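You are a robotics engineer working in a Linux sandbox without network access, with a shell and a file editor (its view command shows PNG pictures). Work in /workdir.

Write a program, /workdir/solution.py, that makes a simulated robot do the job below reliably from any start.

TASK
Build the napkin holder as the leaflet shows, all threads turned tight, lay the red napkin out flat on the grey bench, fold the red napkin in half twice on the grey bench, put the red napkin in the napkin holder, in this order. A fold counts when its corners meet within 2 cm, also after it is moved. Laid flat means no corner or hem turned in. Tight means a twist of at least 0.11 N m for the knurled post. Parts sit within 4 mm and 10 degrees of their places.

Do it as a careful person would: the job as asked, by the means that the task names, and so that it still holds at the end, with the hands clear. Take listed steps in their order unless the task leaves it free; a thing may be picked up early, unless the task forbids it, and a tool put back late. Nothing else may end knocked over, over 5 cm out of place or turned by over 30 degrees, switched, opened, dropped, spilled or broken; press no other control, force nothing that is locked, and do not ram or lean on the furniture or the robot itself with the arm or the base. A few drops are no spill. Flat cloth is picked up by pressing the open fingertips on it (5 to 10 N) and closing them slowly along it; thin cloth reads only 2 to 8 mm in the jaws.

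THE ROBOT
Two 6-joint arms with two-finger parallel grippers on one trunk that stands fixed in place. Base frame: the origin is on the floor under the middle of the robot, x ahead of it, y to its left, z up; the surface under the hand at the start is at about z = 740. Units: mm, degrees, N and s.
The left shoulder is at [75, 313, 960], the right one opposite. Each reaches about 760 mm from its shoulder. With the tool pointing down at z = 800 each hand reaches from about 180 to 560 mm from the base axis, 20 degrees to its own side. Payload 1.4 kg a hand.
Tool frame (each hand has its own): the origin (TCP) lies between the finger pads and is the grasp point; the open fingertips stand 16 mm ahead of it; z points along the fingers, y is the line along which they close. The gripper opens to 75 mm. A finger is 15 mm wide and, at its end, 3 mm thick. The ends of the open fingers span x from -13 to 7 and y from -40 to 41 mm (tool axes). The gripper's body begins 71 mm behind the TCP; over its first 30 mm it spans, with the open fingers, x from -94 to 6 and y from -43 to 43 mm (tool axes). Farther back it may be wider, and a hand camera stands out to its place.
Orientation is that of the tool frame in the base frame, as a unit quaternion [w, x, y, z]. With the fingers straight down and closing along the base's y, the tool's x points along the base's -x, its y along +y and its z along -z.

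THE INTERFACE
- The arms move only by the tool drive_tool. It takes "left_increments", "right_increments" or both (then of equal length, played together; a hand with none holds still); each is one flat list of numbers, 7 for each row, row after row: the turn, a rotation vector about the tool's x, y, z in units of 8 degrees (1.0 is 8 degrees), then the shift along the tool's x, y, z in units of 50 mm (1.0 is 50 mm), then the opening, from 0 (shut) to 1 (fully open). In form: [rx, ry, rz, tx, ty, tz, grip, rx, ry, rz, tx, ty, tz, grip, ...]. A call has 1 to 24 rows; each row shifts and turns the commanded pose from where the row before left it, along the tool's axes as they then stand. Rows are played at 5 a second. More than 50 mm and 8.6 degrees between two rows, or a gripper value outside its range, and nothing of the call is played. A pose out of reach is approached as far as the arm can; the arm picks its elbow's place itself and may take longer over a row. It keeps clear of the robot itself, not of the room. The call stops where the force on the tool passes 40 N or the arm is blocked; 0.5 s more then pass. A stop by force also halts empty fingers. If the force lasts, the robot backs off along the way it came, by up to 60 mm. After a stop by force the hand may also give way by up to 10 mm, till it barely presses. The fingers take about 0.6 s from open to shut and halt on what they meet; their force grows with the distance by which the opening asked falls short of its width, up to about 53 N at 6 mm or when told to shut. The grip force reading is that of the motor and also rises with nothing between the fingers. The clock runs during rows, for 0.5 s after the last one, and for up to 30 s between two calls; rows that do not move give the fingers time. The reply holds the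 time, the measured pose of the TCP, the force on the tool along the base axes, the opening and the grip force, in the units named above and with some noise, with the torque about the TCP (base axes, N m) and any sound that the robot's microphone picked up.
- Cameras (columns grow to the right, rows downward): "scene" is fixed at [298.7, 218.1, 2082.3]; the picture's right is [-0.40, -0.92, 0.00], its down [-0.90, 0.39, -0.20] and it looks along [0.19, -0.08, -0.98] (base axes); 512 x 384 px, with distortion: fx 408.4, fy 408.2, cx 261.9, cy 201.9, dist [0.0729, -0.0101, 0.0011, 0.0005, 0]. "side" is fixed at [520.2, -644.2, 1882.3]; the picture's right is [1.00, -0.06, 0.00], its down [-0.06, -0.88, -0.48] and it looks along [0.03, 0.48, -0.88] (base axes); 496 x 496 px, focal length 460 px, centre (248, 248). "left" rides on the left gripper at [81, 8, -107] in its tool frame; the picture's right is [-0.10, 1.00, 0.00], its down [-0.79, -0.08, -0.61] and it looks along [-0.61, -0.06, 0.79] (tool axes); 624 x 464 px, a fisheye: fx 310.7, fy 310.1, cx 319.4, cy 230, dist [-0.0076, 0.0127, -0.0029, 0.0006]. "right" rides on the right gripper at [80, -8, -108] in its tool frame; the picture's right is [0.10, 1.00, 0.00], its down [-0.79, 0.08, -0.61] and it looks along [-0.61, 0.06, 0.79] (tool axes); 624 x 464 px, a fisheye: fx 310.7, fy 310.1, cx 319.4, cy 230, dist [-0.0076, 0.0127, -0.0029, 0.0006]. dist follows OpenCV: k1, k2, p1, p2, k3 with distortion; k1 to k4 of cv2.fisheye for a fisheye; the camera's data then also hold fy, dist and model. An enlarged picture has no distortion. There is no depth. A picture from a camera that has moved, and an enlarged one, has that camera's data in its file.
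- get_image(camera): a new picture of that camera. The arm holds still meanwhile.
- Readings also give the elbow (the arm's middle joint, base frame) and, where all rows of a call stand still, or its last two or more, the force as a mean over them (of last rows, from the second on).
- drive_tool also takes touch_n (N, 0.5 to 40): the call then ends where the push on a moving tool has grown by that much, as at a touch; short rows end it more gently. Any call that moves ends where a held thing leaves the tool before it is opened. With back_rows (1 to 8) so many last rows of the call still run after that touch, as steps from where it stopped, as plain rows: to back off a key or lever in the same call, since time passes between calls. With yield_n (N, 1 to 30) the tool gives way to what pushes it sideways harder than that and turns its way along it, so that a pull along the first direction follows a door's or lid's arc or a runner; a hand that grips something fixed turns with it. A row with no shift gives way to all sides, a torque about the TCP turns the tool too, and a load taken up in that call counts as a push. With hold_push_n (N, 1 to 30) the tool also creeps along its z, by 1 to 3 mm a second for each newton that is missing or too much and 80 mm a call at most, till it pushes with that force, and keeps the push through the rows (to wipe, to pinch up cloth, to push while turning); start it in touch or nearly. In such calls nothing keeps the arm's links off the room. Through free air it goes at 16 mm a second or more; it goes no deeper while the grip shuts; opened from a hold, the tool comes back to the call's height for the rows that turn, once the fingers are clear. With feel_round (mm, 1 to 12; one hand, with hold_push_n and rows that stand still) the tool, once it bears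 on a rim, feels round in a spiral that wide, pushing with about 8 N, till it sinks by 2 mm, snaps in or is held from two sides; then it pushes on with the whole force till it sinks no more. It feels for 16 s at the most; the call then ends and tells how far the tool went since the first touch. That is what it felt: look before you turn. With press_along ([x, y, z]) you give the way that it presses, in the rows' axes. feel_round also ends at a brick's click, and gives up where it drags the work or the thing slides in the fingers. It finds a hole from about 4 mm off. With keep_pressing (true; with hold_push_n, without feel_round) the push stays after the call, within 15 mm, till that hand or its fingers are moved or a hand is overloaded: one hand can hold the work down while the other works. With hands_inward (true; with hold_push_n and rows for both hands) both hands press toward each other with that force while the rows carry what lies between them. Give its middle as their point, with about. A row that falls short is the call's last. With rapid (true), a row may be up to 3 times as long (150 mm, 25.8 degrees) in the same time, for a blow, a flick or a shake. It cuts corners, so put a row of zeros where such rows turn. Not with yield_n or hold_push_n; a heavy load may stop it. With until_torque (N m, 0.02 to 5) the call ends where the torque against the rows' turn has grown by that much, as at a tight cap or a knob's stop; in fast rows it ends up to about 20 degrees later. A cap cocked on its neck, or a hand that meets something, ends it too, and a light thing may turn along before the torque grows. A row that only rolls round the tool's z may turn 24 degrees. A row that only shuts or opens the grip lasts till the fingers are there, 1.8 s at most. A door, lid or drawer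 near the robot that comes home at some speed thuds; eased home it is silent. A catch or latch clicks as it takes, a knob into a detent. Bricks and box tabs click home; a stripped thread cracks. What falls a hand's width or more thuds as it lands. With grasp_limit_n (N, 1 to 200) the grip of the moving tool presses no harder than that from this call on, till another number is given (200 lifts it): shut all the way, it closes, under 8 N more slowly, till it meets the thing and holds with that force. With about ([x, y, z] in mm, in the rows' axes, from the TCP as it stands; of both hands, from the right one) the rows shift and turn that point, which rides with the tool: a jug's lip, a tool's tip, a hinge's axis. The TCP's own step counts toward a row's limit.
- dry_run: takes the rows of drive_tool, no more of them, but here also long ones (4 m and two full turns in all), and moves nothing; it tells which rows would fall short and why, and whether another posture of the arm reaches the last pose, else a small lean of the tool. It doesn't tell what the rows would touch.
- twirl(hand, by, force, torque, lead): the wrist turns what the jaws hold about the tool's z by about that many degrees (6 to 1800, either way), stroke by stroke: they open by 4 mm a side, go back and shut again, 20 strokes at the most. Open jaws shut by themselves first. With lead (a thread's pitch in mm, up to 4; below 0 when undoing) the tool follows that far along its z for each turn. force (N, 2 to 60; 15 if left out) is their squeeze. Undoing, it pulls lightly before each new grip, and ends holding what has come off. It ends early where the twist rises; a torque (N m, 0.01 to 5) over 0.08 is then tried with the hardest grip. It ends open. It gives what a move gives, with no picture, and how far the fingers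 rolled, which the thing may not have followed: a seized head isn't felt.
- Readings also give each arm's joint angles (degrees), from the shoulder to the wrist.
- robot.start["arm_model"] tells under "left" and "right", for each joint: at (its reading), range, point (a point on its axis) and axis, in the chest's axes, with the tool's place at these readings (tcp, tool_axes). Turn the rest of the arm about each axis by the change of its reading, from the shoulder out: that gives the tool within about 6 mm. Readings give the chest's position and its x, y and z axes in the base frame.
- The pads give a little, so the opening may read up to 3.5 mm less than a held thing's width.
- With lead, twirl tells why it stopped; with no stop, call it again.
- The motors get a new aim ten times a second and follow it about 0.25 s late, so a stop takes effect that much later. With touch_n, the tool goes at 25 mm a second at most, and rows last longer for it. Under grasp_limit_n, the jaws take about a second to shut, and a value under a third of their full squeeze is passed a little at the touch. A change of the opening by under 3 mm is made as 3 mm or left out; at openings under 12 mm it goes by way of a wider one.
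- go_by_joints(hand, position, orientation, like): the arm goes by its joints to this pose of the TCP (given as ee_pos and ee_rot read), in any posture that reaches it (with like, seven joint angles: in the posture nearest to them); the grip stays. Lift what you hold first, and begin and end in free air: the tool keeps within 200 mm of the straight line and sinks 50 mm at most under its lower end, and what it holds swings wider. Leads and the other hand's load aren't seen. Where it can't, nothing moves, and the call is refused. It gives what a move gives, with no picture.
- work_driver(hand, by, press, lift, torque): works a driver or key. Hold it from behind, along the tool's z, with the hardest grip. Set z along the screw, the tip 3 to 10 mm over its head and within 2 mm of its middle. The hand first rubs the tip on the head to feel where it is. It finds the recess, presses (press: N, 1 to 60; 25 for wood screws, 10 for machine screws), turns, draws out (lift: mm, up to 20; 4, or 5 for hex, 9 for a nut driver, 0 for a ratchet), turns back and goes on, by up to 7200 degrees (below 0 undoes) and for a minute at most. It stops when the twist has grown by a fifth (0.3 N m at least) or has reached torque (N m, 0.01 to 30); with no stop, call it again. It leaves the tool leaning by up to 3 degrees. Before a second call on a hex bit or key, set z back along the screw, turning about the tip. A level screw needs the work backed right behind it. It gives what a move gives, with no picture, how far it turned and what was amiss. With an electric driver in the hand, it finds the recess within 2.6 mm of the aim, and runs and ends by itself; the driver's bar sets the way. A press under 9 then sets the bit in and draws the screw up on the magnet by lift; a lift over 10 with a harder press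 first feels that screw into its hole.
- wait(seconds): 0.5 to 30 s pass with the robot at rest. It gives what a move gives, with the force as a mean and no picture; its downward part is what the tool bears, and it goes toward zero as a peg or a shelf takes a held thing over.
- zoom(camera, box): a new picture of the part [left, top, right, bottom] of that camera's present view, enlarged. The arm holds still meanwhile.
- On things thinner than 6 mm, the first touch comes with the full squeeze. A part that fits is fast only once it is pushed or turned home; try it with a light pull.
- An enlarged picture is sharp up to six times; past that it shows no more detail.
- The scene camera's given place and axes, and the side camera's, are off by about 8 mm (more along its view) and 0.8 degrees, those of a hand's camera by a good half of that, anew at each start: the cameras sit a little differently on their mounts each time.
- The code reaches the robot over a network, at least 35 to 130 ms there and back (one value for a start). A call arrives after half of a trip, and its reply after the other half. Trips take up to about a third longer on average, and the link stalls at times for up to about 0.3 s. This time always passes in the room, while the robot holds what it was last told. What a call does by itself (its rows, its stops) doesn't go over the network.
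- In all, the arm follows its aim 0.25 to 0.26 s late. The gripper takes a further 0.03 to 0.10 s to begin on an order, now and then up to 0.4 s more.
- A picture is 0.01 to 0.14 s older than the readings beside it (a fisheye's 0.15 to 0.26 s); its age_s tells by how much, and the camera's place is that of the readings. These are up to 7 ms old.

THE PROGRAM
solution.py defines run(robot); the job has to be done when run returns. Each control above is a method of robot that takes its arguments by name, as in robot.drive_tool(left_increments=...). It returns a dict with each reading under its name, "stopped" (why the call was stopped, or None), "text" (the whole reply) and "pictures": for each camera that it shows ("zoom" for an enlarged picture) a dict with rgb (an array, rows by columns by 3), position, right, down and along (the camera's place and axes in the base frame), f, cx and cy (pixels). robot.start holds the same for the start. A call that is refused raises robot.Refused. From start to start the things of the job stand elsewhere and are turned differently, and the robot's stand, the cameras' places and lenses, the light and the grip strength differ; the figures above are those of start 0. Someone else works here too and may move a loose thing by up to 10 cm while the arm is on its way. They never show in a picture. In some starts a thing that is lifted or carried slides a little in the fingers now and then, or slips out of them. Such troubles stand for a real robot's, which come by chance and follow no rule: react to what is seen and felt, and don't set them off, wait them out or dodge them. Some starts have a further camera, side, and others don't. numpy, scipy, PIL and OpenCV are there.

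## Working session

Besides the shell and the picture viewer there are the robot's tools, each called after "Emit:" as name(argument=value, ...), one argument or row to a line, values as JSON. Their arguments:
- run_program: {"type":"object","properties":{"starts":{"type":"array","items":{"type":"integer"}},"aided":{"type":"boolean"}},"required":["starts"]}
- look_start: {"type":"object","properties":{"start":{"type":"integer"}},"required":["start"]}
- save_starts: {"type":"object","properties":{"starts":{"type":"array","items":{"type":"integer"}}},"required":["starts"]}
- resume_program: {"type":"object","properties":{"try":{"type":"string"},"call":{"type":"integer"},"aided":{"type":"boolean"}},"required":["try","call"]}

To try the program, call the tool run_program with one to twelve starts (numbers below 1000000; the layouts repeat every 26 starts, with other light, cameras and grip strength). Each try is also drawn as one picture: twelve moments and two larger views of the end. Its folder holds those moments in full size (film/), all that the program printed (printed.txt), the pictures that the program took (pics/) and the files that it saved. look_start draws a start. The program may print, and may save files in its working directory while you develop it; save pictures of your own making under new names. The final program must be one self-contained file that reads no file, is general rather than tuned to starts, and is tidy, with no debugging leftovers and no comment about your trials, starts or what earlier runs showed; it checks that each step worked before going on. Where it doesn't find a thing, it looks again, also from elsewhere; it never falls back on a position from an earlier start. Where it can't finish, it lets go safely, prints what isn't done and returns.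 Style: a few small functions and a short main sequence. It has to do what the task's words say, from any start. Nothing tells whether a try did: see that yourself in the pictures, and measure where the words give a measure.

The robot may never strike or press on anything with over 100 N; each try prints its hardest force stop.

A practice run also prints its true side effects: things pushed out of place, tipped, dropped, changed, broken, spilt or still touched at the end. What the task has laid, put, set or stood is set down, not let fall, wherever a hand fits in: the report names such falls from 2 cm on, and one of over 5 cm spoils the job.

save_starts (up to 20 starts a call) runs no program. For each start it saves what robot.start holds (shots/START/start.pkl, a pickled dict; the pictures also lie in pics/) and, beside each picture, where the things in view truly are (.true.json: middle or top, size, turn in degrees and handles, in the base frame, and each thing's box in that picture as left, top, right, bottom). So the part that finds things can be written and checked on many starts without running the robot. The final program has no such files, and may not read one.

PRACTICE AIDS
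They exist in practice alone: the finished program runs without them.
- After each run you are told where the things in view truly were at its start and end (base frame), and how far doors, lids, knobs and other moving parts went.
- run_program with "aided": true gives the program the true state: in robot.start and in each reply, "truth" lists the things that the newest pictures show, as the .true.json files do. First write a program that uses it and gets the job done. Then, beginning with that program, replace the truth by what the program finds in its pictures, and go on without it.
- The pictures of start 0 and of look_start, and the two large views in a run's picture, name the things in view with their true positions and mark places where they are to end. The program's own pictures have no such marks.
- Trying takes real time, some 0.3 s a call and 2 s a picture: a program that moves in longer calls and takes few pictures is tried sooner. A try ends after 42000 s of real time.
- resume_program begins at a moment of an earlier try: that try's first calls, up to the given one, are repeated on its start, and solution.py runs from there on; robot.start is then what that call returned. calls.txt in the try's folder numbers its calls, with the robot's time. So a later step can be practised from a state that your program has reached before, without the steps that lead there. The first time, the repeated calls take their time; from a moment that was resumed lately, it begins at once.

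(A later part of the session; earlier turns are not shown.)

View /workdir/a.png

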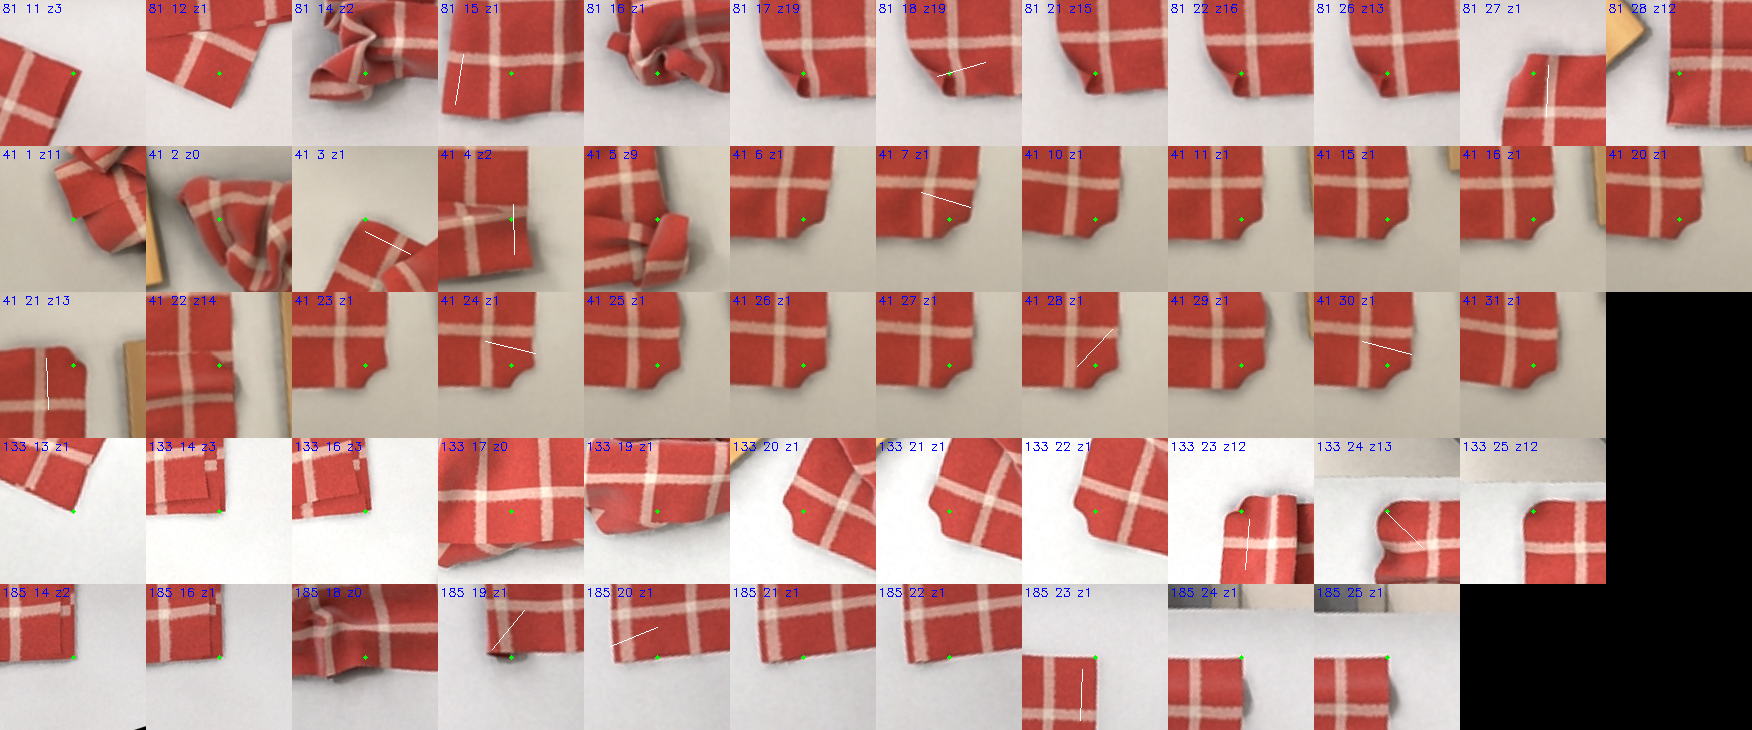

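```bash
cd /workdir/dev && cat > blunt.py <<'E'
from vc import *
import glob,pickle
def hems(self,index,skip):
    sides=[np.take(self.outline,index+s*np.arange(skip,skip+44),0,mode="wrap") for s in (1,-1)]
    ways=np.array([unit(side[22:].mean(0)-side[:22].mean(0)) for side in sides])
    bent=max(np.ptp(side@square_to(way)) for side,way in zip(sides,ways))
    place=sides[0].mean(0)+ways[0]*np.linalg.lstsq(np.c_[ways[0],-ways[1]],sides[1].mean(0)-sides[0].mean(0),rcond=None)[0][0]
    stripes=self.squareness(norm(self.plan.points[...,:2]-place)<70,turn(Z,45)[:2,:2]@ways.sum(0))
    steps=np.arange(12,12+STRIPES)
    tucks=[wave_shift(stripe_wave(self.read(self.red,strip(place,way,steps,steps[::4,None]*other)),steps-FIRST_STRIPE)) for way,other in (ways,ways[::-1])]
    flaws=np.array([abs(ways[0]@ways[1])/0.35,bent/7,(1-stripes)/0.7,*np.divide(tucks,9)])
    return place,np.exp(-(flaws**4).sum()),-cv2.pointPolygonTest(np.float32(self.outline),tuple(place),True)
out=[]
for d in sorted(glob.glob('/workdir/runs/15[4569]_start*'))[int(sys.argv[1])::2]:
    r=d.split('/')[-1]
    for f in sorted(glob.glob(d+'/n??.png')):
        n=f[-7:-4]
        v=kept(r,n)
        if not v.truth or v.truth[0]['lies_open']<0.6: continue
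        c=cl(r,n); tc=np.array(v.truth[0]['own_corners'])+v.off
        for t in c.tips:
            i=norm(c.outline-t.place).argmin(); p,s,b=hems(c,i,24); k=norm(tc[:,:2]-p).argmin()
            if s>0.3 or t.true>0.3: out.append((r,n,c.open,int(k),t.true,s,b,norm(tc[k,:2]-p),tc[k,2]-740,t.angle))
pickle.dump(out,open(f'/tmp/blunt{sys.argv[1]}.pkl','wb'))
E
(../py blunt.py 0 & ../py blunt.py 1; wait); ../py - <<'E'
import pickle,numpy as np
o=sorted(pickle.load(open('/tmp/blunt0.pkl','rb'))+pickle.load(open('/tmp/blunt1.pkl','rb')))
b=np.array([x[6] for x in o if x[5]>0.3]); print(len(o),np.histogram(b,[-9,0,1,2,3,4,5,6,7,8,10,14,30])[0])
for x in o:
    if x[5]>0.3 and (x[6]>6 or x[7]>12): print(x[0][:3],x[0][9:],x[1],x[2],'k%d true %.2f s %.2f blunt %.1f off %.0f z %.0f ang %.0f'%x[3:])
E
```

```text
1336 [170 158 195 211 187 143  86  59  22  17  39  35]
154 36 n04 0.61 k0 true 0.94 s 0.94 blunt 6.4 off 6 z 1 ang 110
154 36 n06 0.74 k2 true 0.45 s 0.47 blunt 3.4 off 56 z 9 ang 98
154 36 n06 0.74 k3 true 0.47 s 0.45 blunt 0.6 off 38 z 2 ang 99
154 36 n15 0.93 k0 true 0.79 s 0.85 blunt 6.7 off 7 z 1 ang 106
154 36 n16 0.95 k0 true 0.72 s 0.91 blunt 6.2 off 6 z 1 ang 102
154 36 n17 0.95 k0 true 0.70 s 0.90 blunt 6.6 off 6 z 1 ang 103
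154 38 n03 0.9 k2 true 0.85 s 0.90 blunt 6.6 off 7 z 1 ang 102
154 38 n04 0.9 k2 true 0.73 s 0.75 blunt 7.9 off 8 z 1 ang 100
154 38 n05 0.91 k1 true 0.86 s 0.74 blunt 7.6 off 9 z 3 ang 97
154 38 n06 0.97 k0 true 0.71 s 0.87 blunt 6.1 off 6 z 1 ang 105
154 38 n07 0.97 k0 true 0.72 s 0.86 blunt 6.5 off 7 z 1 ang 105
154 41 n04 0.65 k1 true 0.76 s 0.72 blunt 0.7 off 39 z 2 ang 96
154 41 n05 0.67 k2 true 0.78 s 0.88 blunt 6.9 off 3 z 1 ang 105
154 41 n06 0.9 k1 true 0.15 s 0.87 blunt 13.2 off 21 z 1 ang 135
154 41 n06 0.9 k2 true 0.90 s 0.84 blunt 8.0 off 6 z 1 ang 104
154 41 n07 0.94 k1 true 0.16 s 0.90 blunt 12.8 off 21 z 1 ang 134
154 41 n07 0.94 k2 true 0.94 s 0.82 blunt 8.4 off 7 z 2 ang 101
154 41 n08 0.97 k1 true 0.11 s 0.93 blunt 14.4 off 23 z 1 ang 129
154 41 n09 0.97 k1 true 0.18 s 0.94 blunt 14.5 off 23 z 1 ang 132
154 41 n10 0.97 k1 true 0.11 s 0.95 blunt 15.7 off 24 z 1 ang 132
154 41 n11 0.87 k1 true 0.04 s 0.88 blunt 14.4 off 22 z 1 ang 137
154 41 n11 0.87 k1 true 0.07 s 0.88 blunt 12.9 off 21 z 1 ang 132
154 41 n11 0.87 k2 true 0.42 s 0.47 blunt 10.4 off 8 z 1 ang 104
154 41 n12 0.92 k1 true 0.07 s 0.91 blunt 13.8 off 22 z 1 ang 132
154 41 n12 0.92 k2 true 0.77 s 0.75 blunt 10.1 off 9 z 2 ang 101
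154 41 n13 0.91 k1 true 0.08 s 0.90 blunt 16.9 off 26 z 1 ang 132
154 41 n14 0.95 k1 true 0.02 s 0.85 blunt 14.4 off 22 z 1 ang 137
154 41 n14 0.95 k1 true 0.06 s 0.89 blunt 14.9 off 23 z 1 ang 133
154 41 n15 0.95 k1 true 0.06 s 0.93 blunt 16.0 off 24 z 1 ang 133
154 41 n16 0.93 k1 true 0.05 s 0.88 blunt 14.2 off 22 z 1 ang 133
154 41 n16 0.93 k2 true 0.86 s 0.83 blunt 6.5 off 4 z 1 ang 104
154 41 n17 0.97 k1 true 0.25 s 0.88 blunt 11.9 off 19 z 1 ang 133
154 41 n18 0.95 k1 true 0.03 s 0.86 blunt 15.9 off 23 z 1 ang 136
154 41 n18 0.95 k1 true 0.08 s 0.91 blunt 16.0 off 25 z 1 ang 131
154 41 n19 0.95 k1 true 0.04 s 0.90 blunt 14.3 off 22 z 1 ang 135
154 41 n19 0.95 k1 true 0.08 s 0.93 blunt 15.1 off 24 z 1 ang 131
154 41 n20 0.97 k1 true 0.05 s 0.90 blunt 16.3 off 25 z 1 ang 131
154 41 n21 0.74 k1 true 0.39 s 0.81 blunt 12.1 off 20 z 13 ang 121
154 41 n22 0.81 k1 true 0.77 s 0.77 blunt 2.5 off 57 z 14 ang 96
154 41 n23 0.95 k1 true 0.05 s 0.88 blunt 11.5 off 21 z 1 ang 127
154 41 n24 0.96 k1 true 0.00 s 0.89 blunt 13.5 off 23 z 1 ang 138
154 41 n24 0.96 k1 true 0.04 s 0.87 blunt 12.2 off 22 z 1 ang 127
154 41 n25 0.89 k1 true 0.11 s 0.89 blunt 16.9 off 28 z 1 ang 128
154 41 n26 0.94 k1 true 0.00 s 0.79 blunt 15.1 off 24 z 1 ang 141
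154 41 n26 0.94 k1 true 0.10 s 0.90 blunt 15.5 off 26 z 1 ang 130
154 41 n26 0.94 k2 true 0.70 s 0.79 blunt 6.8 off 4 z 1 ang 102
154 41 n27 0.95 k1 true 0.01 s 0.85 blunt 14.8 off 25 z 1 ang 141
154 41 n27 0.95 k1 true 0.13 s 0.90 blunt 15.2 off 26 z 1 ang 130
154 41 n27 0.95 k2 true 0.74 s 0.80 blunt 7.0 off 5 z 1 ang 102
154 41 n28 0.91 k1 true 0.10 s 0.91 blunt 13.8 off 23 z 1 ang 127
154 41 n28 0.91 k2 true 0.93 s 0.76 blunt 8.0 off 7 z 1 ang 98
154 41 n29 0.9 k1 true 0.11 s 0.84 blunt 17.5 off 29 z 1 ang 130
154 41 n30 0.94 k1 true 0.01 s 0.88 blunt 14.6 off 24 z 1 ang 141
154 41 n30 0.94 k1 true 0.06 s 0.87 blunt 16.1 off 26 z 1 ang 131
154 41 n31 0.92 k1 true 0.00 s 0.43 blunt 16.3 off 26 z 1 ang 142
154 41 n31 0.92 k1 true 0.21 s 0.84 blunt 17.9 off 30 z 1 ang 127
154 43 n06 0.96 k3 true 0.36 s 0.49 blunt 1.7 off 18 z 1 ang 90
154 43 n07 0.96 k3 true 0.29 s 0.46 blunt 1.5 off 18 z 1 ang 90
154 46 n05 0.73 k0 true 0.51 s 0.52 blunt 4.8 off 41 z 2 ang 102
154 46 n05 0.73 k1 true 0.00 s 0.35 blunt 10.8 off 47 z 1 ang 136
154 47 n04 0.67 k3 true 0.61 s 0.73 blunt 4.2 off 54 z 2 ang 100
154 47 n05 0.74 k2 true 0.83 s 0.88 blunt 7.0 off 67 z 2 ang 102
154 48 n02 0.93 k2 true 0.17 s 0.32 blunt 7.8 off 50 z 1 ang 138
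154 48 n07 0.78 k0 true 0.46 s 0.45 blunt 5.0 off 69 z 1 ang 109
154 48 n07 0.78 k3 true 0.37 s 0.36 blunt 3.0 off 76 z 2 ang 99
154 49 n12 0.93 k0 true 0.83 s 0.88 blunt 8.2 off 11 z 11 ang 104
154 50 n04 0.84 k0 true 0.43 s 0.59 blunt 8.4 off 7 z 1 ang 111
154 50 n05 0.95 k0 true 0.83 s 0.78 blunt 6.8 off 5 z 1 ang 100
154 50 n05 0.95 k1 true 0.38 s 0.32 blunt 0.4 off 14 z -11 ang 89
155 106 n05 0.88 k3 true 0.85 s 0.85 blunt 6.4 off 4 z 1 ang 103
155 106 n06 0.87 k3 true 0.83 s 0.83 blunt 7.0 off 5 z 1 ang 104
155 106 n07 0.88 k0 true 0.79 s 0.75 blunt 7.4 off 6 z 1 ang 102
155 106 n11 0.87 k0 true 0.76 s 0.69 blunt 8.5 off 7 z 1 ang 102
155 106 n11 0.87 k2 true 0.01 s 0.38 blunt 2.4 off 13 z 1 ang 95
155 106 n15 0.7 k3 true 0.81 s 0.80 blunt 6.9 off 6 z 1 ang 107
155 106 n16 0.98 k3 true 0.66 s 0.64 blunt 7.2 off 6 z 1 ang 103
155 106 n17 0.98 k3 true 0.65 s 0.65 blunt 7.2 off 6 z 1 ang 104
155 106 n31 0.6 k0 true 0.49 s 0.54 blunt -1.1 off 21 z 2 ang 94
155 107 n02 0.72 k2 true 0.53 s 0.47 blunt 1.5 off 56 z 2 ang 102
155 107 n21 0.74 k1 true 0.82 s 0.81 blunt 1.0 off 63 z 2 ang 101
155 107 n21 0.74 k2 true 0.20 s 0.39 blunt 8.0 off 18 z 1 ang 127
155 107 n21 0.74 k3 true 0.19 s 0.71 blunt 14.2 off 19 z 20 ang 145
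155 107 n34 0.77 k0 true 0.78 s 0.48 blunt 1.7 off 29 z 3 ang 98
155 115 n19 0.75 k3 true 0.00 s 0.84 blunt 13.9 off 25 z 1 ang 134
155 115 n19 0.75 k3 true 0.00 s 0.85 blunt 15.1 off 27 z 1 ang 139
155 115 n20 0.78 k3 true 0.91 s 0.91 blunt 2.0 off 51 z 1 ang 96
155 115 n21 0.82 k3 true 0.00 s 0.94 blunt 15.9 off 28 z 1 ang 137
155 115 n21 0.82 k3 true 0.00 s 0.91 blunt 12.6 off 24 z 1 ang 132
155 115 n22 0.81 k3 true 0.65 s 0.71 blunt 1.8 off 47 z 1 ang 96
155 115 n23 0.97 k3 true 0.72 s 0.97 blunt 9.3 off 16 z 12 ang 124
155 115 n24 0.97 k3 true 0.76 s 0.96 blunt 9.4 off 16 z 12 ang 122
155 132 n02 0.78 k2 true 0.90 s 0.90 blunt 2.9 off 67 z 2 ang 99
155 132 n02 0.78 k3 true 0.68 s 0.71 blunt 3.6 off 43 z 2 ang 100
155 132 n30 0.94 k0 true 0.78 s 0.78 blunt 6.9 off 6 z 1 ang 116
155 132 n32 0.95 k0 true 0.79 s 0.80 blunt 6.5 off 5 z 1 ang 116
155 133 n03 0.92 k0 true 0.61 s 0.45 blunt 9.3 off 10 z 1 ang 98
155 133 n03 0.92 k1 true 0.89 s 0.86 blunt 6.8 off 9 z 1 ang 97
155 133 n23 0.74 k1 true 0.35 s 0.36 blunt -0.4 off 61 z 2 ang 93
155 133 n24 0.94 k2 true 0.51 s 0.53 blunt 6.9 off 9 z 1 ang 98
155 141 n03 0.64 k1 true 0.23 s 0.85 blunt 15.8 off 20 z 20 ang 139
155 141 n03 0.64 k2 true 0.52 s 0.41 blunt 3.6 off 93 z 1 ang 120
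155 141 n05 0.65 k1 true 0.72 s 0.84 blunt 6.7 off 9 z 18 ang 124
155 141 n20 0.95 k1 true 0.51 s 0.87 blunt 8.1 off 10 z 1 ang 124
155 141 n21 0.99 k0 true 0.78 s 0.89 blunt 6.3 off 7 z 1 ang 110
155 141 n21 0.99 k1 true 0.39 s 0.86 blunt 11.5 off 13 z 2 ang 127
155 141 n22 0.99 k0 true 0.79 s 0.89 blunt 6.4 off 7 z 1 ang 110
155 141 n22 0.99 k1 true 0.36 s 0.83 blunt 11.3 off 12 z 2 ang 127
155 54 n16 0.97 k0 true 0.08 s 0.84 blunt 9.4 off 18 z 23 ang 127
155 54 n17 0.98 k0 true 0.88 s 0.93 blunt 6.6 off 15 z 20 ang 114
155 54 n18 0.98 k0 true 0.87 s 0.93 blunt 6.6 off 15 z 20 ang 114
155 54 n31 0.61 k0 true 0.00 s 0.83 blunt 12.8 off 29 z 1 ang 152
155 54 n31 0.61 k0 true 0.00 s 0.79 blunt 11.9 off 28 z 1 ang 137
155 54 n31 0.61 k1 true 0.48 s 0.78 blunt 7.0 off 15 z 25 ang 123
155 54 n34 0.99 k0 true 0.67 s 0.89 blunt 6.3 off 9 z 15 ang 120
155 54 n34 0.99 k1 true 0.04 s 0.75 blunt 8.2 off 23 z 1 ang 124
155 54 n35 0.99 k1 true 0.02 s 0.66 blunt 10.0 off 25 z 1 ang 125
155 54 n36 0.99 k0 true 0.67 s 0.89 blunt 6.9 off 9 z 15 ang 119
155 54 n36 0.99 k1 true 0.02 s 0.80 blunt 10.2 off 25 z 1 ang 127
155 54 n37 0.98 k0 true 0.67 s 0.89 blunt 7.4 off 9 z 15 ang 121
155 54 n37 0.98 k1 true 0.01 s 0.58 blunt 10.8 off 26 z 1 ang 127
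155 54 n38 0.97 k1 true 0.00 s 0.72 blunt 10.7 off 26 z 1 ang 129
155 54 n39 0.98 k0 true 0.68 s 0.88 blunt 6.9 off 9 z 16 ang 119
155 54 n39 0.98 k1 true 0.01 s 0.73 blunt 10.4 off 25 z 1 ang 128
155 54 n40 0.98 k0 true 0.68 s 0.90 blunt 6.7 off 10 z 16 ang 120
155 54 n40 0.98 k1 true 0.02 s 0.69 blunt 10.9 off 26 z 1 ang 129
155 54 n41 0.98 k1 true 0.02 s 0.75 blunt 11.0 off 26 z 1 ang 126
155 54 n42 0.98 k1 true 0.01 s 0.62 blunt 10.6 off 26 z 1 ang 126
155 54 n43 0.98 k0 true 0.71 s 0.90 blunt 6.8 off 10 z 16 ang 118
155 54 n43 0.98 k1 true 0.01 s 0.76 blunt 11.8 off 27 z 1 ang 130
155 54 n44 0.99 k0 true 0.68 s 0.89 blunt 6.8 off 10 z 16 ang 120
155 54 n44 0.99 k1 true 0.01 s 0.64 blunt 10.2 off 26 z 1 ang 127
155 54 n45 0.98 k0 true 0.69 s 0.90 blunt 7.0 off 10 z 16 ang 122
155 54 n45 0.98 k1 true 0.01 s 0.53 blunt 9.8 off 25 z 1 ang 127
155 54 n46 0.98 k0 true 0.69 s 0.89 blunt 6.8 off 9 z 16 ang 120
155 54 n46 0.98 k1 true 0.01 s 0.63 blunt 10.6 off 25 z 1 ang 128
155 54 n47 0.98 k0 true 0.65 s 0.88 blunt 7.1 off 10 z 16 ang 120
155 54 n47 0.98 k1 true 0.02 s 0.78 blunt 10.0 off 25 z 1 ang 124
155 54 n48 0.82 k1 true 0.00 s 0.75 blunt 15.3 off 33 z 15 ang 155
155 54 n48 0.82 k1 true 0.03 s 0.91 blunt 12.9 off 31 z 15 ang 131
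155 55 n03 0.93 k0 true 0.65 s 0.70 blunt 6.2 off 5 z 1 ang 98
155 55 n03 0.93 k1 true 0.91 s 0.88 blunt 7.8 off 9 z 1 ang 99
155 55 n28 0.9 k1 true 0.86 s 0.89 blunt 7.3 off 7 z 1 ang 103
155 55 n28 0.9 k2 true 0.78 s 0.76 blunt 6.7 off 7 z 3 ang 107
155 55 n29 0.95 k1 true 0.89 s 0.90 blunt 6.6 off 7 z 1 ang 101
155 55 n30 0.95 k1 true 0.86 s 0.90 blunt 7.1 off 7 z 1 ang 103
155 55 n30 0.95 k2 true 0.74 s 0.74 blunt 6.0 off 7 z 3 ang 110
155 63 n07 0.8 k2 true 0.58 s 0.76 blunt 3.5 off 35 z 1 ang 101
155 63 n25 0.76 k2 true 0.38 s 0.47 blunt 0.9 off 26 z 5 ang 95
155 63 n25 0.76 k3 true 0.33 s 0.31 blunt 4.2 off 38 z 2 ang 100
155 80 n03 0.98 k0 true 0.87 s 0.83 blunt 6.2 off 5 z 1 ang 103
155 80 n21 0.68 k2 true 0.80 s 0.85 blunt -0.5 off 52 z 2 ang 90
155 81 n02 0.68 k2 true 0.71 s 0.70 blunt 4.8 off 18 z 2 ang 102
155 81 n14 0.68 k0 true 0.39 s 0.32 blunt 0.4 off 14 z 1 ang 104
155 81 n15 0.74 k3 true 0.81 s 0.85 blunt 2.4 off 48 z 1 ang 96
155 89 n02 0.76 k3 true 0.36 s 0.41 blunt 1.7 off 46 z 2 ang 96
155 89 n22 0.73 k0 true 0.33 s 0.34 blunt 4.0 off 38 z 2 ang 98
155 89 n22 0.73 k1 true 0.54 s 0.60 blunt 4.2 off 18 z 2 ang 102
156 106 n02 0.75 k2 true 0.77 s 0.74 blunt 2.5 off 76 z 9 ang 101
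156 106 n02 0.75 k3 true 0.37 s 0.62 blunt 3.3 off 43 z 2 ang 104
156 106 n03 0.97 k0 true 0.82 s 0.79 blunt 7.4 off 6 z 1 ang 106
156 106 n04 0.97 k0 true 0.81 s 0.79 blunt 7.1 off 6 z 1 ang 107
156 106 n18 0.98 k2 true 0.79 s 0.83 blunt 6.4 off 7 z 5 ang 111
156 106 n19 0.98 k2 true 0.79 s 0.83 blunt 7.0 off 7 z 5 ang 113
156 107 n03 0.94 k1 true 0.87 s 0.92 blunt 6.0 off 8 z 1 ang 102
156 107 n04 0.94 k1 true 0.87 s 0.92 blunt 6.1 off 8 z 1 ang 100
156 107 n20 0.62 k1 true 0.45 s 0.40 blunt 6.7 off 54 z 1 ang 103
156 132 n02 0.74 k0 true 0.74 s 0.75 blunt 6.7 off 6 z 1 ang 105
156 133 n11 0.86 k0 true 0.43 s 0.69 blunt 7.2 off 7 z 1 ang 102
156 133 n13 0.84 k0 true 0.73 s 0.72 blunt 7.0 off 7 z 1 ang 100
156 133 n15 0.85 k0 true 0.79 s 0.75 blunt 8.1 off 8 z 1 ang 99
156 133 n17 0.67 k1 true 0.66 s 0.75 blunt -0.3 off 60 z 2 ang 97
156 158 n14 0.74 k1 true 0.69 s 0.70 blunt 4.2 off 23 z 2 ang 98
156 159 n03 0.95 k1 true 0.95 s 0.93 blunt 6.2 off 7 z 1 ang 99
156 54 n19 0.91 k2 true 0.54 s 0.63 blunt 6.6 off 6 z -3 ang 107
156 54 n20 0.94 k1 true 0.21 s 0.77 blunt 11.5 off 15 z 1 ang 114
156 54 n22 0.95 k1 true 0.87 s 0.91 blunt 6.3 off 8 z 1 ang 104
156 54 n23 0.94 k1 true 0.87 s 0.91 blunt 6.3 off 8 z 1 ang 103
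156 55 n03 0.94 k0 true 0.75 s 0.60 blunt 8.1 off 7 z 1 ang 99
156 80 n18 0.97 k3 true 0.89 s 0.90 blunt 6.6 off 5 z 1 ang 102
156 80 n19 0.96 k3 true 0.89 s 0.87 blunt 6.9 off 6 z 1 ang 101
156 80 n20 0.95 k3 true 0.88 s 0.85 blunt 7.5 off 7 z 1 ang 101
156 80 n21 0.96 k3 true 0.90 s 0.87 blunt 7.7 off 6 z 1 ang 102
156 80 n22 0.96 k3 true 0.92 s 0.96 blunt 6.5 off 7 z 1 ang 101
156 80 n23 0.98 k3 true 0.90 s 0.93 blunt 6.4 off 6 z 1 ang 101
156 80 n24 0.98 k3 true 0.91 s 0.92 blunt 6.6 off 6 z 1 ang 100
156 80 n25 0.97 k3 true 0.91 s 0.92 blunt 6.9 off 6 z 1 ang 102
156 80 n26 0.98 k3 true 0.92 s 0.93 blunt 6.1 off 5 z 1 ang 102
159 132 n02 0.7 k0 true 0.75 s 0.78 blunt 6.6 off 6 z 1 ang 104
159 132 n19 0.61 k3 true 0.60 s 0.65 blunt 1.1 off 67 z 2 ang 97
159 132 n21 0.6 k3 true 0.30 s 0.34 blunt 8.3 off 42 z 2 ang 106
159 133 n20 0.77 k1 true 0.01 s 0.94 blunt 16.5 off 27 z 1 ang 138
159 133 n20 0.77 k1 true 0.03 s 0.95 blunt 14.7 off 25 z 1 ang 133
159 133 n21 0.75 k1 true 0.03 s 0.93 blunt 16.3 off 26 z 1 ang 135
159 133 n21 0.75 k1 true 0.04 s 0.94 blunt 16.0 off 26 z 1 ang 135
159 133 n22 0.77 k1 true 0.02 s 0.96 blunt 15.8 off 26 z 1 ang 136
159 133 n22 0.77 k1 true 0.02 s 0.95 blunt 15.6 off 25 z 1 ang 135
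159 158 n14 0.78 k1 true 0.40 s 0.43 blunt 1.1 off 61 z 2 ang 101
159 158 n14 0.78 k2 true 0.88 s 0.76 blunt 10.2 off 56 z 1 ang 106
159 184 n06 0.98 k1 true 0.62 s 0.94 blunt 6.2 off 11 z 12 ang 116
159 184 n07 0.98 k1 true 0.65 s 0.94 blunt 6.0 off 11 z 12 ang 116
159 185 n20 0.81 k3 true 0.92 s 0.93 blunt 6.4 off 5 z 1 ang 103
159 185 n21 0.8 k3 true 0.92 s 0.88 blunt 7.7 off 6 z 1 ang 103
159 81 n15 0.62 k3 true 0.77 s 0.76 blunt 5.9 off 63 z 1 ang 97
159 81 n16 0.7 k0 true 0.01 s 0.49 blunt 6.1 off 11 z 2 ang 115
159 81 n20 0.98 k3 true 0.01 s 0.32 blunt 7.4 off 23 z 15 ang 122
159 81 n22 0.91 k3 true 0.00 s 0.51 blunt 10.2 off 25 z 16 ang 128
159 81 n23 0.98 k3 true 0.01 s 0.56 blunt 10.5 off 25 z 16 ang 128
159 81 n24 1.0 k3 true 0.00 s 0.52 blunt 10.3 off 26 z 13 ang 127
159 81 n25 1.0 k3 true 0.01 s 0.67 blunt 11.4 off 25 z 13 ang 126
159 81 n26 1.0 k3 true 0.02 s 0.70 blunt 10.8 off 25 z 13 ang 126
159 81 n27 0.74 k3 true 0.22 s 0.73 blunt 9.2 off 19 z 1 ang 124
159 81 n28 0.76 k0 true 0.40 s 0.32 blunt 0.9 off 27 z 2 ang 102
159 81 n28 0.76 k3 true 0.42 s 0.45 blunt 0.9 off 39 z 12 ang 95
```

```bash
cd /workdir/dev; sed -i "s/name=f'n{int(n):02d}'; v=kept(r,name)/name=f'n{int(n):02d}'\n        if not os.path.exists(f'\/workdir\/runs\/{r}\/{name}.png'): continue\n        v=kept(r,name)/" ear.py; ../py ear.py 155/141/1/1,2,3,4,5,6,7,8 159/184/1/1,2,3,4,5,6,8,10,12 155/107/3/15,16,17,18,19,20,21,22,23,24 155/115/3/13,14,15,16,17,18,19,20 155/54/0/10,11,12,13,14,15,16,17 155/54/1/26,27,28,29,30,31,32,33,34
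```

```text
(no output)
```

View /workdir/a.png

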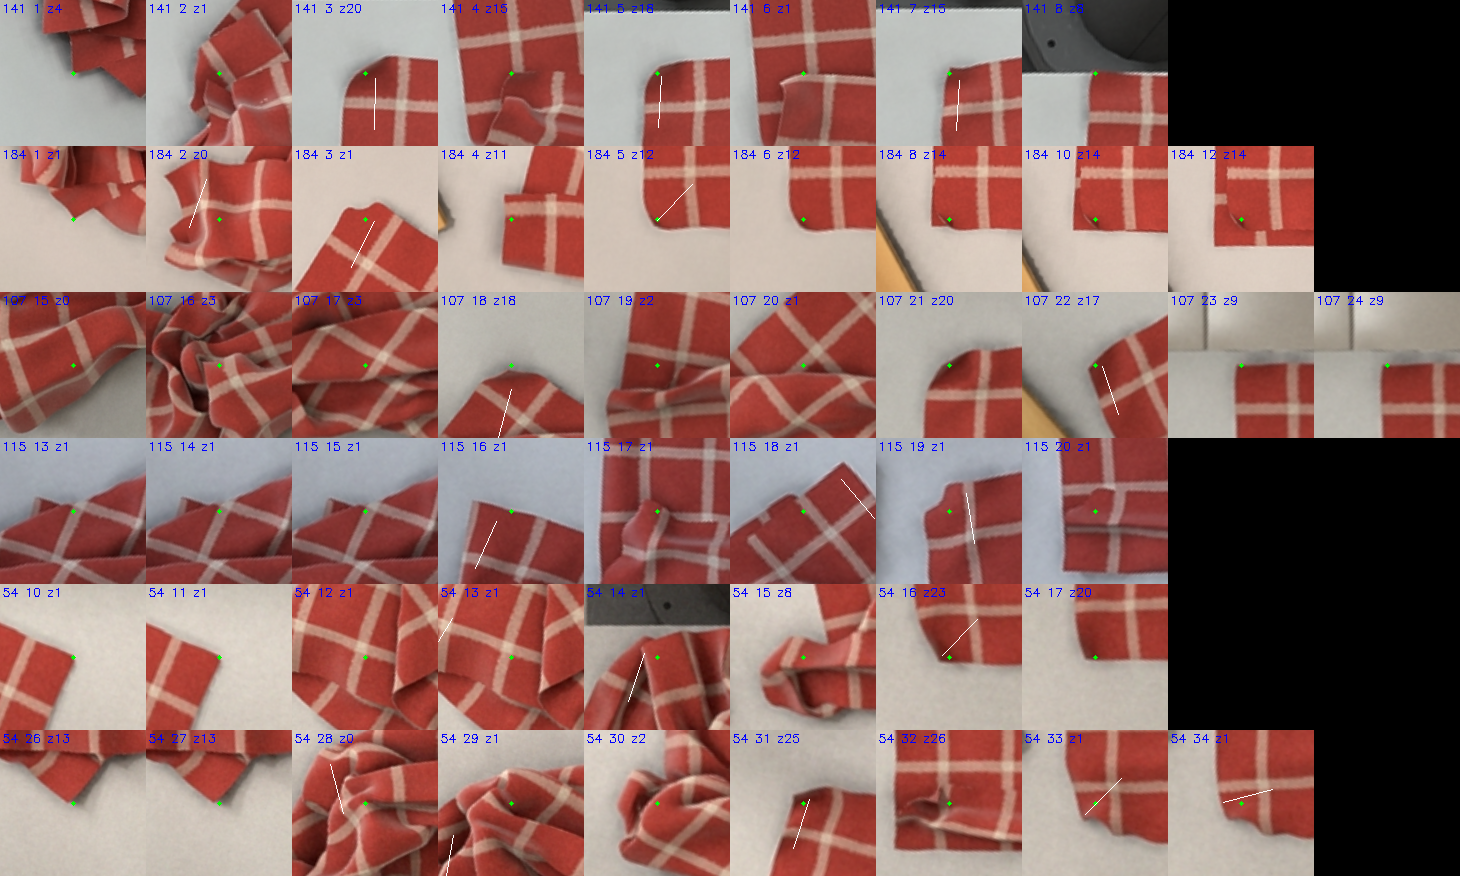

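```bash
cd /workdir && grep -n "checkpoint n0[345]" runs/155_start141/log.txt runs/159_start184/log.txt; grep -n "n0[345] open" runs/155_start141/log.txt runs/159_start184/log.txt; cat tests/t11.py | head -24; grep -n "def restore" -A16 dev/devtail.py; grep -n "def pushing" -A12 src/b_robot.py; grep -n "def settle" -A14 src/b_robot.py
```

```text
runs/155_start141/log.txt:52:[checkpoint n03: call 162]
runs/155_start141/log.txt:64:[checkpoint n04: call 194]
runs/155_start141/log.txt:76:[checkpoint n05: call 227]
runs/159_start184/log.txt:25:[checkpoint n03: call 92]
runs/159_start184/log.txt:37:[checkpoint n04: call 128]
runs/159_start184/log.txt:50:[checkpoint n05: call 169]
runs/155_start141/log.txt:53:n03 open 0.64 share 0.65 size [303. 335.]: sim 290 real 702 call 162
runs/155_start141/log.txt:65:n04 open 0.67 share 0.68 size [303. 346.]: sim 350 real 840 call 194
runs/155_start141/log.txt:77:n05 open 0.65 share 0.67 size [298. 363.]: sim 407 real 1024 call 227
runs/159_start184/log.txt:26:n03 open 0.34 share 0.34 size [197. 415.]: sim 166 real 865 call 92
runs/159_start184/log.txt:38:n04 open 0.59 share 0.59 size [283. 356.]: sim 238 real 1239 call 128
runs/159_start184/log.txt:51:n05 open 0.94 share 0.96 size [367. 378.]: sim 305 real 1535 call 169
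def tweak(room, c, opened, along, inset, opening, tilt, press, lift, back):
    rig = room.rig; opened, middle, half = c.side(opened)
    pinch = Pinch(c.edge(middle - half * opened + along * square_to(opened), -opened) + inset * opened, opened, opening=opening, press=press)
    d = min((Tweak(room, pinch).plan(hand) for hand in rig.hands), key=lambda t: t.cost)
    d.approach(c, {h: opening for h in d.grips}); (hand, path), = d.paths(0, 1).items()
    tool = moved(path[0] @ pose(FINGERTIPS) @ turn(X, tilt * np.sign(path[0][:2, 1] @ opened)) @ pose(-FINGERTIPS), 4 * Z)
    sweep(rig, {hand: [tool]}, 20); hand.settle(tool, 1.3, 3)
    press_and_close(rig, {hand: pinch}); w = [hand.width]; rest = hand.aim; way = np.r_[opened, 0]
    if lift:
        hand.go(moved(rest, lift * Z), 15); w.append(hand.width)
        keep(rig.zoom(rig.overview(), box(*zip(c.outline.min(0) - 30, c.outline.max(0) + 30), (CLOTH_Z,))), 'up')
    hand.go(moved(rest, 5 * Z - back * way), 15)
    rig.drive({hand: [(moved(rest, z * Z - (back + o / 2) * way), o) for o, z in ((12, 5), (24, 5), (24, 5), (24, 25), (24, 55))]})
    return w
VARS = [(0, 28, 36, -2, 9, 0, 4), (0, 14, 44, 0, 9, 0, 4), (0, 110, 36, 0, 9, 40, 4), (0, 65, 36, 0, 9, 30, 4)]
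@guard
def run(robot):
    room, _ = restore(robot, *{3: ('144_start3', 110), 2: ('145_start2', 108)}[start_no()]); relink(room)
    c = look(room, 'f1'); opened = X[:2]
    v = VARS[run_no() - 147]
    w = tweak(room, c, opened, *v); c = look(room, 'w'); say(v, w, brims(c, opened), pair_gaps(c.tc)[:2])
36:def restore(robot, run, n):
37-    class U(_pk.Unpickler):
38-        def persistent_load(s, i): return robot if i == 'robot' else globals()[i[2:]]
39-    room, extra, robot.n = U(open(f'/workdir/runs/{run}/ck_{n}.pkl', 'rb')).load()
40-    return room, extra
41-def keep(view, name):
42-    cv2.imwrite(name + '.png', view.rgb[..., ::-1])
43-    d = {k: v for k, v in view.__dict__.items() if k not in ('tones', 'hand')}; d['hand'] = view.hand.name if view.hand else None
44-    _pk.dump(d, open(name + '.pk', 'wb'))
45-import os as _os
46-def start_no(): return int(_os.getcwd().split('start')[-1].split('_')[0])
47-def surveyed(robot):
48-    """dev: survey with cache per start number"""
49-    path = f'/workdir/cache/{start_no()}.pkl'
50-    room = Room(robot); rig = room.rig
51-    if _os.path.exists(path):
52-        d = _pk.load(open(path, 'rb'))
124:    def pushing(self, tool, force, point=(0, 0, 0)):
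125-        """The aim that makes the soft joints bear on something at this pose with a force at a point of the tool."""
126-        q = self.joints(tool) + self.offsets
127-        ways = [carry(forward(self.side, q + 0.01 * e) - forward(self.side, q), point) for e in np.eye(6)]
128-        torques = np.array(ways) @ force / np.radians(0.01) / 1000
129-        return moved(forward(self.side, q + torques / JOINT_STIFFNESS), self.base)
130-
131-    def picture(self):
132-        return self.mounted(self.rig.picture(self.name))
133-
134-    def mounted(self, view):
135-        view.hand, view.tool, view.width = self, self.pose, self.width
136-        view.pose = view.tool @ self.mount
115:    def settle(self, goal, within=1.0, tries=5):
116-        return self.rig.settle({self: goal}, within, tries)
117-
118-    def corrected(self, goal, gain=0.8, most=18.0):
119-        """The aim that should bring the soft joints from where they rest to the goal."""
120-        q = self.joints(self.aim) + gain * (self.joints(goal) - self.joints(self.pose))
121-        aim = moved(forward(self.side, q + self.offsets), self.base) if joint_slack(q) > 0 else goal
122-        return aim if apart(aim, goal)[0] < most else goal
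123-
124-    def pushing(self, tool, force, point=(0, 0, 0)):
125-        """The aim that makes the soft joints bear on something at this pose with a force at a point of the tool."""
126-        q = self.joints(tool) + self.offsets
127-        ways = [carry(forward(self.side, q + 0.01 * e) - forward(self.side, q), point) for e in np.eye(6)]
128-        torques = np.array(ways) @ force / np.radians(0.01) / 1000
129-        return moved(forward(self.side, q + torques / JOINT_STIFFNESS), self.base)
--
180:    def settle(self, goals, within=1.0, tries=5):
181-        """Correct the aims till the hands rest at their goals."""
182-        for _ in range(tries):
183-            off = {hand: goal for hand, goal in goals.items()
184-                   if np.any(np.array(apart(hand.pose, goal)) > [within, 0.5 * within])}
185-            if not off:
186-                break
187-            self.drive({hand: [(p, hand.opening) for p in hand.line(hand.corrected(goal))] for hand, goal in off.items()})
188-
189-    def picture(self, camera):
190-        return View(self.robot.get_image(camera=camera)["pictures"][camera])
191-
192-    def overview(self):
193-        view = self.picture("scene")
194-        view.pose = self.scene_pose
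```

```bash
cd /workdir/dev && ../py - <<'E'
from sub import sub
s=open('blunt.py').read()
s=s.replace("return place,np.exp(-(flaws**4).sum()),-cv2.pointPolygonTest(np.float32(self.outline),tuple(place),True)",
"""o=lambda k: np.take(self.outline,index+k,0,mode='wrap'); ang=lambda a,b: np.degrees(np.arccos(unit(a)@unit(b)))
    near=min(ang(o(j+12)-o(j),o(j-12)-o(j)) for j in range(-6,7))
    return place,np.exp(-(flaws**4).sum()),(-cv2.pointPolygonTest(np.float32(self.outline),tuple(place),True),ang(*ways),near)""")
open('blunt.py','w').write(s)
E
(../py blunt.py 0 & ../py blunt.py 1; wait); ../py - <<'E'
import pickle,numpy as np
o=sorted(pickle.load(open('/tmp/blunt0.pkl','rb'))+pickle.load(open('/tmp/blunt1.pkl','rb')))
F=lambda x:(x[6][0],x[9],x[9]-x[6][1],x[6][2],x[9]+2*x[6][0])
cur=np.array([F(x) for x in o if x[5]>0.45 and (11<x[7]<35 or x[8]>10 and x[7]<35) and x[6][0]>5]); nor=np.array([F(x) for x in o if x[5]>0.45 and x[7]<10 and x[8]<5])
print(len(cur),len(nor))
for i,n in enumerate(['blunt','angle','angle-hem','near','mix']): print(n,'normal',np.percentile(nor[:,i],[50,90,97,99,100]).round(),'curled',np.percentile(cur[:,i],[0,3,10,25,50]).round())
E
```

```text
101 976
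blunt normal [ 3.  6.  7.  8. 10.] curled [ 5.  5.  6.  8. 12.]
angle normal [ 98. 104. 108. 111. 124.] curled [104. 114. 116. 122. 128.]
angle-hem normal [ 8. 16. 20. 22. 30.] curled [ 8. 20. 22. 25. 34.]
near normal [107. 116. 121. 124. 129.] curled [100. 119. 125. 130. 133.]
mix normal [103. 114. 119. 122. 141.] curled [120. 125. 128. 137. 150.]
```

```bash
cd /workdir/dev && cat > hchk.py <<'E'
from vc import *
import glob,re
for d in sorted(glob.glob('/workdir/runs/15[4569]_start*'))[int(sys.argv[1])::2]:
    r=d.split('/')[-1]; s=open(d+'/story.txt').read()
    for m in re.finditer(r'(?=(?:^| )(\d+):(\S+) H (\d+):(\S+)((?: s \d+:\S+)*))',s):
        c=cl(r,f'n{int(m[1]):02d}')
        if len(c.marks)<2 or not len(c.tc) or c.share>0.85: continue
        ts=[min(c.tips,key=lambda t:norm(t.place-np.mean(k,0))) for k in c.marks]; off=[norm(c.tc-t.place).min() for t in ts]; span=norm(ts[0].place-ts[1].place)
        if span<350 or max(off)>15: print(r[:3],r[9:],m[1],'sh %.2f span %.0f bow %.0f true %.2f off %.0f ->'%(c.share,span,c.bow(ts[0].place,ts[1].place),min(t.true for t in ts),max(off)),m[4],re.sub(r' s \d+:',',',m[5]))
E
(../py hchk.py 0 > /tmp/h0 & ../py hchk.py 1 > /tmp/h1; wait); cat /tmp/h0 /tmp/h1 | sort -k7 -n
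```

```text
159 106 13 sh 0.41 span 176 bow 5 true 0.60 off 166 -> (5,8) 
154 36 13 sh 0.44 span 180 bow 33 true 0.91 off 3 -> 80 ,93,95
155 80 33 sh 0.27 span 184 bow 5 true 0.52 off 212 -> 28 
159 54 16 sh 0.45 span 220 bow 23 true 0.56 off 17 -> 97 
156 80 16 sh 0.46 span 226 bow 17 true 0.88 off 2 -> 99 ,97,96,95,96
159 81 14 sh 0.41 span 228 bow 31 true 0.46 off 135 -> 62 
159 54 14 sh 0.51 span 229 bow 8 true 0.51 off 80 -> 67 
159 133 19 sh 0.44 span 248 bow 15 true 0.70 off 72 -> 77 ,75,77
159 185 18 sh 0.47 span 251 bow 8 true 0.57 off 98 -> 75 ,81,80
159 159 20 sh 0.57 span 257 bow 22 true 0.90 off 4 -> 98 
154 48 1 sh 0.30 span 265 bow 62 true 0.40 off 48 -> 93 ,94,89,96,96
154 38 2 sh 0.54 span 273 bow 20 true 0.91 off 2 -> 90 ,90,91,97
159 133 23 sh 0.57 span 290 bow 8 true 0.47 off 6 -> 96 ,99
159 184 4 sh 0.59 span 305 bow 11 true 0.91 off 3 -> 94 ,98
155 81 37 sh 0.54 span 315 bow 24 true 0.81 off 6 -> 95 
154 50 2 sh 0.49 span 341 bow 13 true 0.74 off 6 -> 87 ,84,95,99
159 81 16 sh 0.70 span 344 bow 14 true 0.84 off 3 -> 87 ,96,99,98,98
154 49 10 sh 0.66 span 346 bow 12 true 0.87 off 6 -> 95 ,93,96
159 107 16 sh 0.37 span 347 bow 23 true 0.79 off 4 -> 93 ,95
154 41 5 sh 0.68 span 348 bow 55 true 0.70 off 4 -> 90 ,94,97,97,97
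159 159 26 sh 0.50 span 373 bow 3 true 0.61 off 179 -> 50 
```

```bash
cd /workdir && cp -r src src_bak_2210 && ./py - <<'E'
from sub import sub
sub('g_cloth.py','''Tip = collections.namedtuple("Tip", "place ways angle true likely")
''','''Tip = collections.namedtuple("Tip", "place ways angle true likely")
CURLED = 113.0  # a true corner whose outline is blunter has curled up or under
''')
sub('g_cloth.py','''        sides = [np.take(self.outline, index + s * np.arange(8, 52), 0, mode="wrap") for s in (1, -1)]
''','''        skip = 8 if angle < CURLED else 24
        sides = [np.take(self.outline, index + s * (skip + np.arange(44)), 0, mode="wrap") for s in (1, -1)]
''')
sub('g_cloth.py','norm(place - self.outline[index]) / 12,','norm(place - self.outline[index]) / (1.5 * skip),')
sub('h_handling.py','''def take_pleats(''','''class Iron(Carry):
    """Stroke a curled corner outward with the shut fingers just above the bench, and press it flat."""

    parting = 0

    def __init__(self, room, tip):
        inward = unit(tip.ways.sum(0))
        super().__init__(room, [[Pinch(tip.place + 42 * inward, turn(Z, by)[:2, :2] @ inward, abs(by) / 20, opening=0) for by in range(-60, 91, 30)]], inward)
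        self.stops = np.array([self.start @ shift(-x) for x in (0, 12, 24, 34)])

    def play(self, cloth):
        self.approach(cloth, dict.fromkeys(self.grips, 0))
        (hand, path), = self.paths(0).items()
        hand.go(moved(path[0], 10 * Z), 20)
        hand.settle(moved(path[0], 10 * Z), 1.5, 2)
        path = moved(path, at(hand.aim) - at(path[0]) - 10 * Z)
        watch_pinch(self.room.rig, 'before')
        steps = [(0, 4, 0), (0, 0, 2), (0, 0, 5), (0, 1, 0), (1, 2, 0), (2, 2, 0), (3, 2, 0), (3, 1, 0), (3, 0, 5), (3, 0, 10), (3, 0, 12), (3, 0, 12)]
        self.room.rig.drive({hand: [(hand.pushing(moved(path[i], rise * Z), -force * Z, FINGERTIPS), 0) for i, rise, force in steps]})
        print("   ironed", carry(inv(self.start), carry(hand.pose, FINGERTIPS)), hand.force)
        watch_pinch(self.room.rig, 'shut')
        sweep(self.room.rig, {hand: [moved(hand.pose, rise * Z) for rise in (0, 10, 50)]}, 20)


def take_pleats(''')
sub('i_napkin.py','''Pinch(tip.place + SIDE_INSET * hem + HEM_INSET * side,''','''Pinch(place,''')
sub('i_napkin.py','''        skew = wrap(heading(side) - heading(inward))
''','''        place, skew = tip.place + (SIDE_INSET + 15 * (tip.angle > CURLED)) * hem + HEM_INSET * side, wrap(heading(side) - heading(inward))
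''')
sub('i_napkin.py','''def away(room):
    """Where a rough pull ends."""
    return free_place(room, (280, NAPKIN + 50), heading(room.bench[:, 0]) + 180, (400, 30)) @ shift(-140)
''','''def away(room, a, b):
    """Where a rough pull by two tips ends. If only one seems a corner, the hem that trails from it is turned to where both hands reach it."""
    side = np.sign(a.place[1] - b.place[1]) * np.sign(a.likely - b.likely) * (abs(a.likely - b.likely) > 0.15)
    return free_place(room, (280, NAPKIN + 50 - 70 * abs(side)), heading(room.bench[:, 0]) + 180 + 18 * side, (400 + 20 * abs(side), 30)) @ shift(-140, -15 * side)
''')
sub('i_napkin.py','''    pinches = [[Pinch(cloth.corner(outward + way) - 36 * outward - 20 * way, -outward, opening=36, press=10)] for way in (aside, -aside)]
    drape = Drape(room, pinches, -outward, away(room), ROUGH_PULL, NAPKIN + 5).plan()
''','''    pinches = [[Pinch(cloth.corner(outward + way) - 36 * outward - 20 * way, -outward, opening=36, press=10)] for way in (aside, -aside)]
    tips = [max(cloth.tips, key=lambda tip: tip.place @ (outward + way)) for way in (aside, -aside)]
    drape = Drape(room, pinches, -outward, away(room, *tips), ROUGH_PULL, NAPKIN + 5).plan()
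''')
sub('i_napkin.py','''    far, best = away(room), (-np.inf, None)
''','''    best = (-np.inf, None)
''')
sub('i_napkin.py','''        fit = lays < 2 and cloth.share > 0.8 and norm(b.place - a.place) > NAPKIN - 20 if lays else min(a.true, b.true) > 0.42
''','''        span = norm(b.place - a.place)
        fit = lays < 2 and cloth.share > 0.8 and span > NAPKIN - 20 if lays else min(a.true, b.true) > (0.42 if span > 280 else 0.75)
''')
sub('i_napkin.py','(-inward * np.sign(inward[0]), far, ROUGH_PULL)','(-inward * np.sign(inward[0]), away(room, a, b), ROUGH_PULL)')
sub('i_napkin.py','-X[:2], far, ROUGH_PULL)','-X[:2], away(room, tip, tip), ROUGH_PULL)')
E
grep -n "def go" -A6 src/b_robot.py; grep -n "def relink" -A5 -r tests dev/devtail.py | head -8; sed -n 1,35p dev/devtail.py | cut -c1-170
```

```text
104:    def go(self, goal, step=45.0, opening=None, **options):
105-        return self.follow(self.line(goal, step), opening, **options)
106-
107-    def nudge(self, by, step=45.0, **options):
108-        return self.go(moved(self.aim, by), step, **options)
109-
110-    def jaws(self, opening, **options):
tests/common.py:59:def relink(room):
tests/common.py-60-    for p in room.parts: p.kind = {'post': POST, 'rail': RAIL}.get(p.kind.name, PLATE); p.balls = p.kind.balls
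tests/common.py-61-def tp(room, name='knurled post'):
tests/common.py-62-    room.rig.robot.get_image(camera='side'); return [(t['centre'], t['yaw'], t['tilt']) for t in things(room.rig, name) if 'centre' in t and t['centre'][1] < 0]
--
tests/cloth_common.py:27:def relink(room):
tests/cloth_common.py-28-    for p in room.parts: p.kind = {'post': POST, 'rail': RAIL}.get(p.kind.name, PLATE); p.balls = p.kind.balls
tests/cloth_common.py-29-tag = ['']


import pickle as _pk, time as _tm
np.set_printoptions(precision=1, suppress=True, linewidth=170)
class _Log:
    """dev wrapper: records every call"""
    def __init__(s, robot):
        s._r = robot; s.start = robot.start; s.Refused = robot.Refused; s.n = 0; s.last = robot.start; s.truth = robot.start.get('truth', [])
        s.f = open('calls.pkl', 'wb'); _pk.dump(('start', {}, robot.start), s.f); s.t0 = _tm.time()
    def __getattr__(s, name):
        def call(**k):
            r = getattr(s._r, name)(**k); s.n += 1; s.last = r
            if 'truth' in r: s.truth = r['truth']
            _pk.dump((name, k, r), s.f); s.f.flush()
            if r.get('stopped'): print('   [%d stopped] %s' % (s.n, r['stopped'][:150]))
            for key in r:
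                if 'sound' in key or 'heard' in key: print('   [%d %s] %s' % (s.n, key, r[key]))
            return r
        return call
def things(rig, name):
    return [t for t in rig.robot.truth if t['name'] == name]
class _P(_pk.Pickler):
    def persistent_id(s, o):
        if isinstance(o, _Log): return 'robot'
        if isinstance(o, type) and globals().get(o.__name__) is o: return 'G:' + o.__name__
    def reducer_override(s, o):
        if globals().get(type(o).__name__) is type(o) and not isinstance(o, (_Log, tuple)):
            d = dict(o.__dict__)
            if isinstance(o, View): d['tones'] = {}
            return (object.__new__, (type(o),), d)
        return NotImplemented
def checkpoint(room, name, extra=None):
    n = room.rig.robot.n
    with open(f'ck_{n}.pkl', 'wb') as f: _P(f).dump((room, extra, n))
    print(f'[checkpoint {name}: call {n}]')
```

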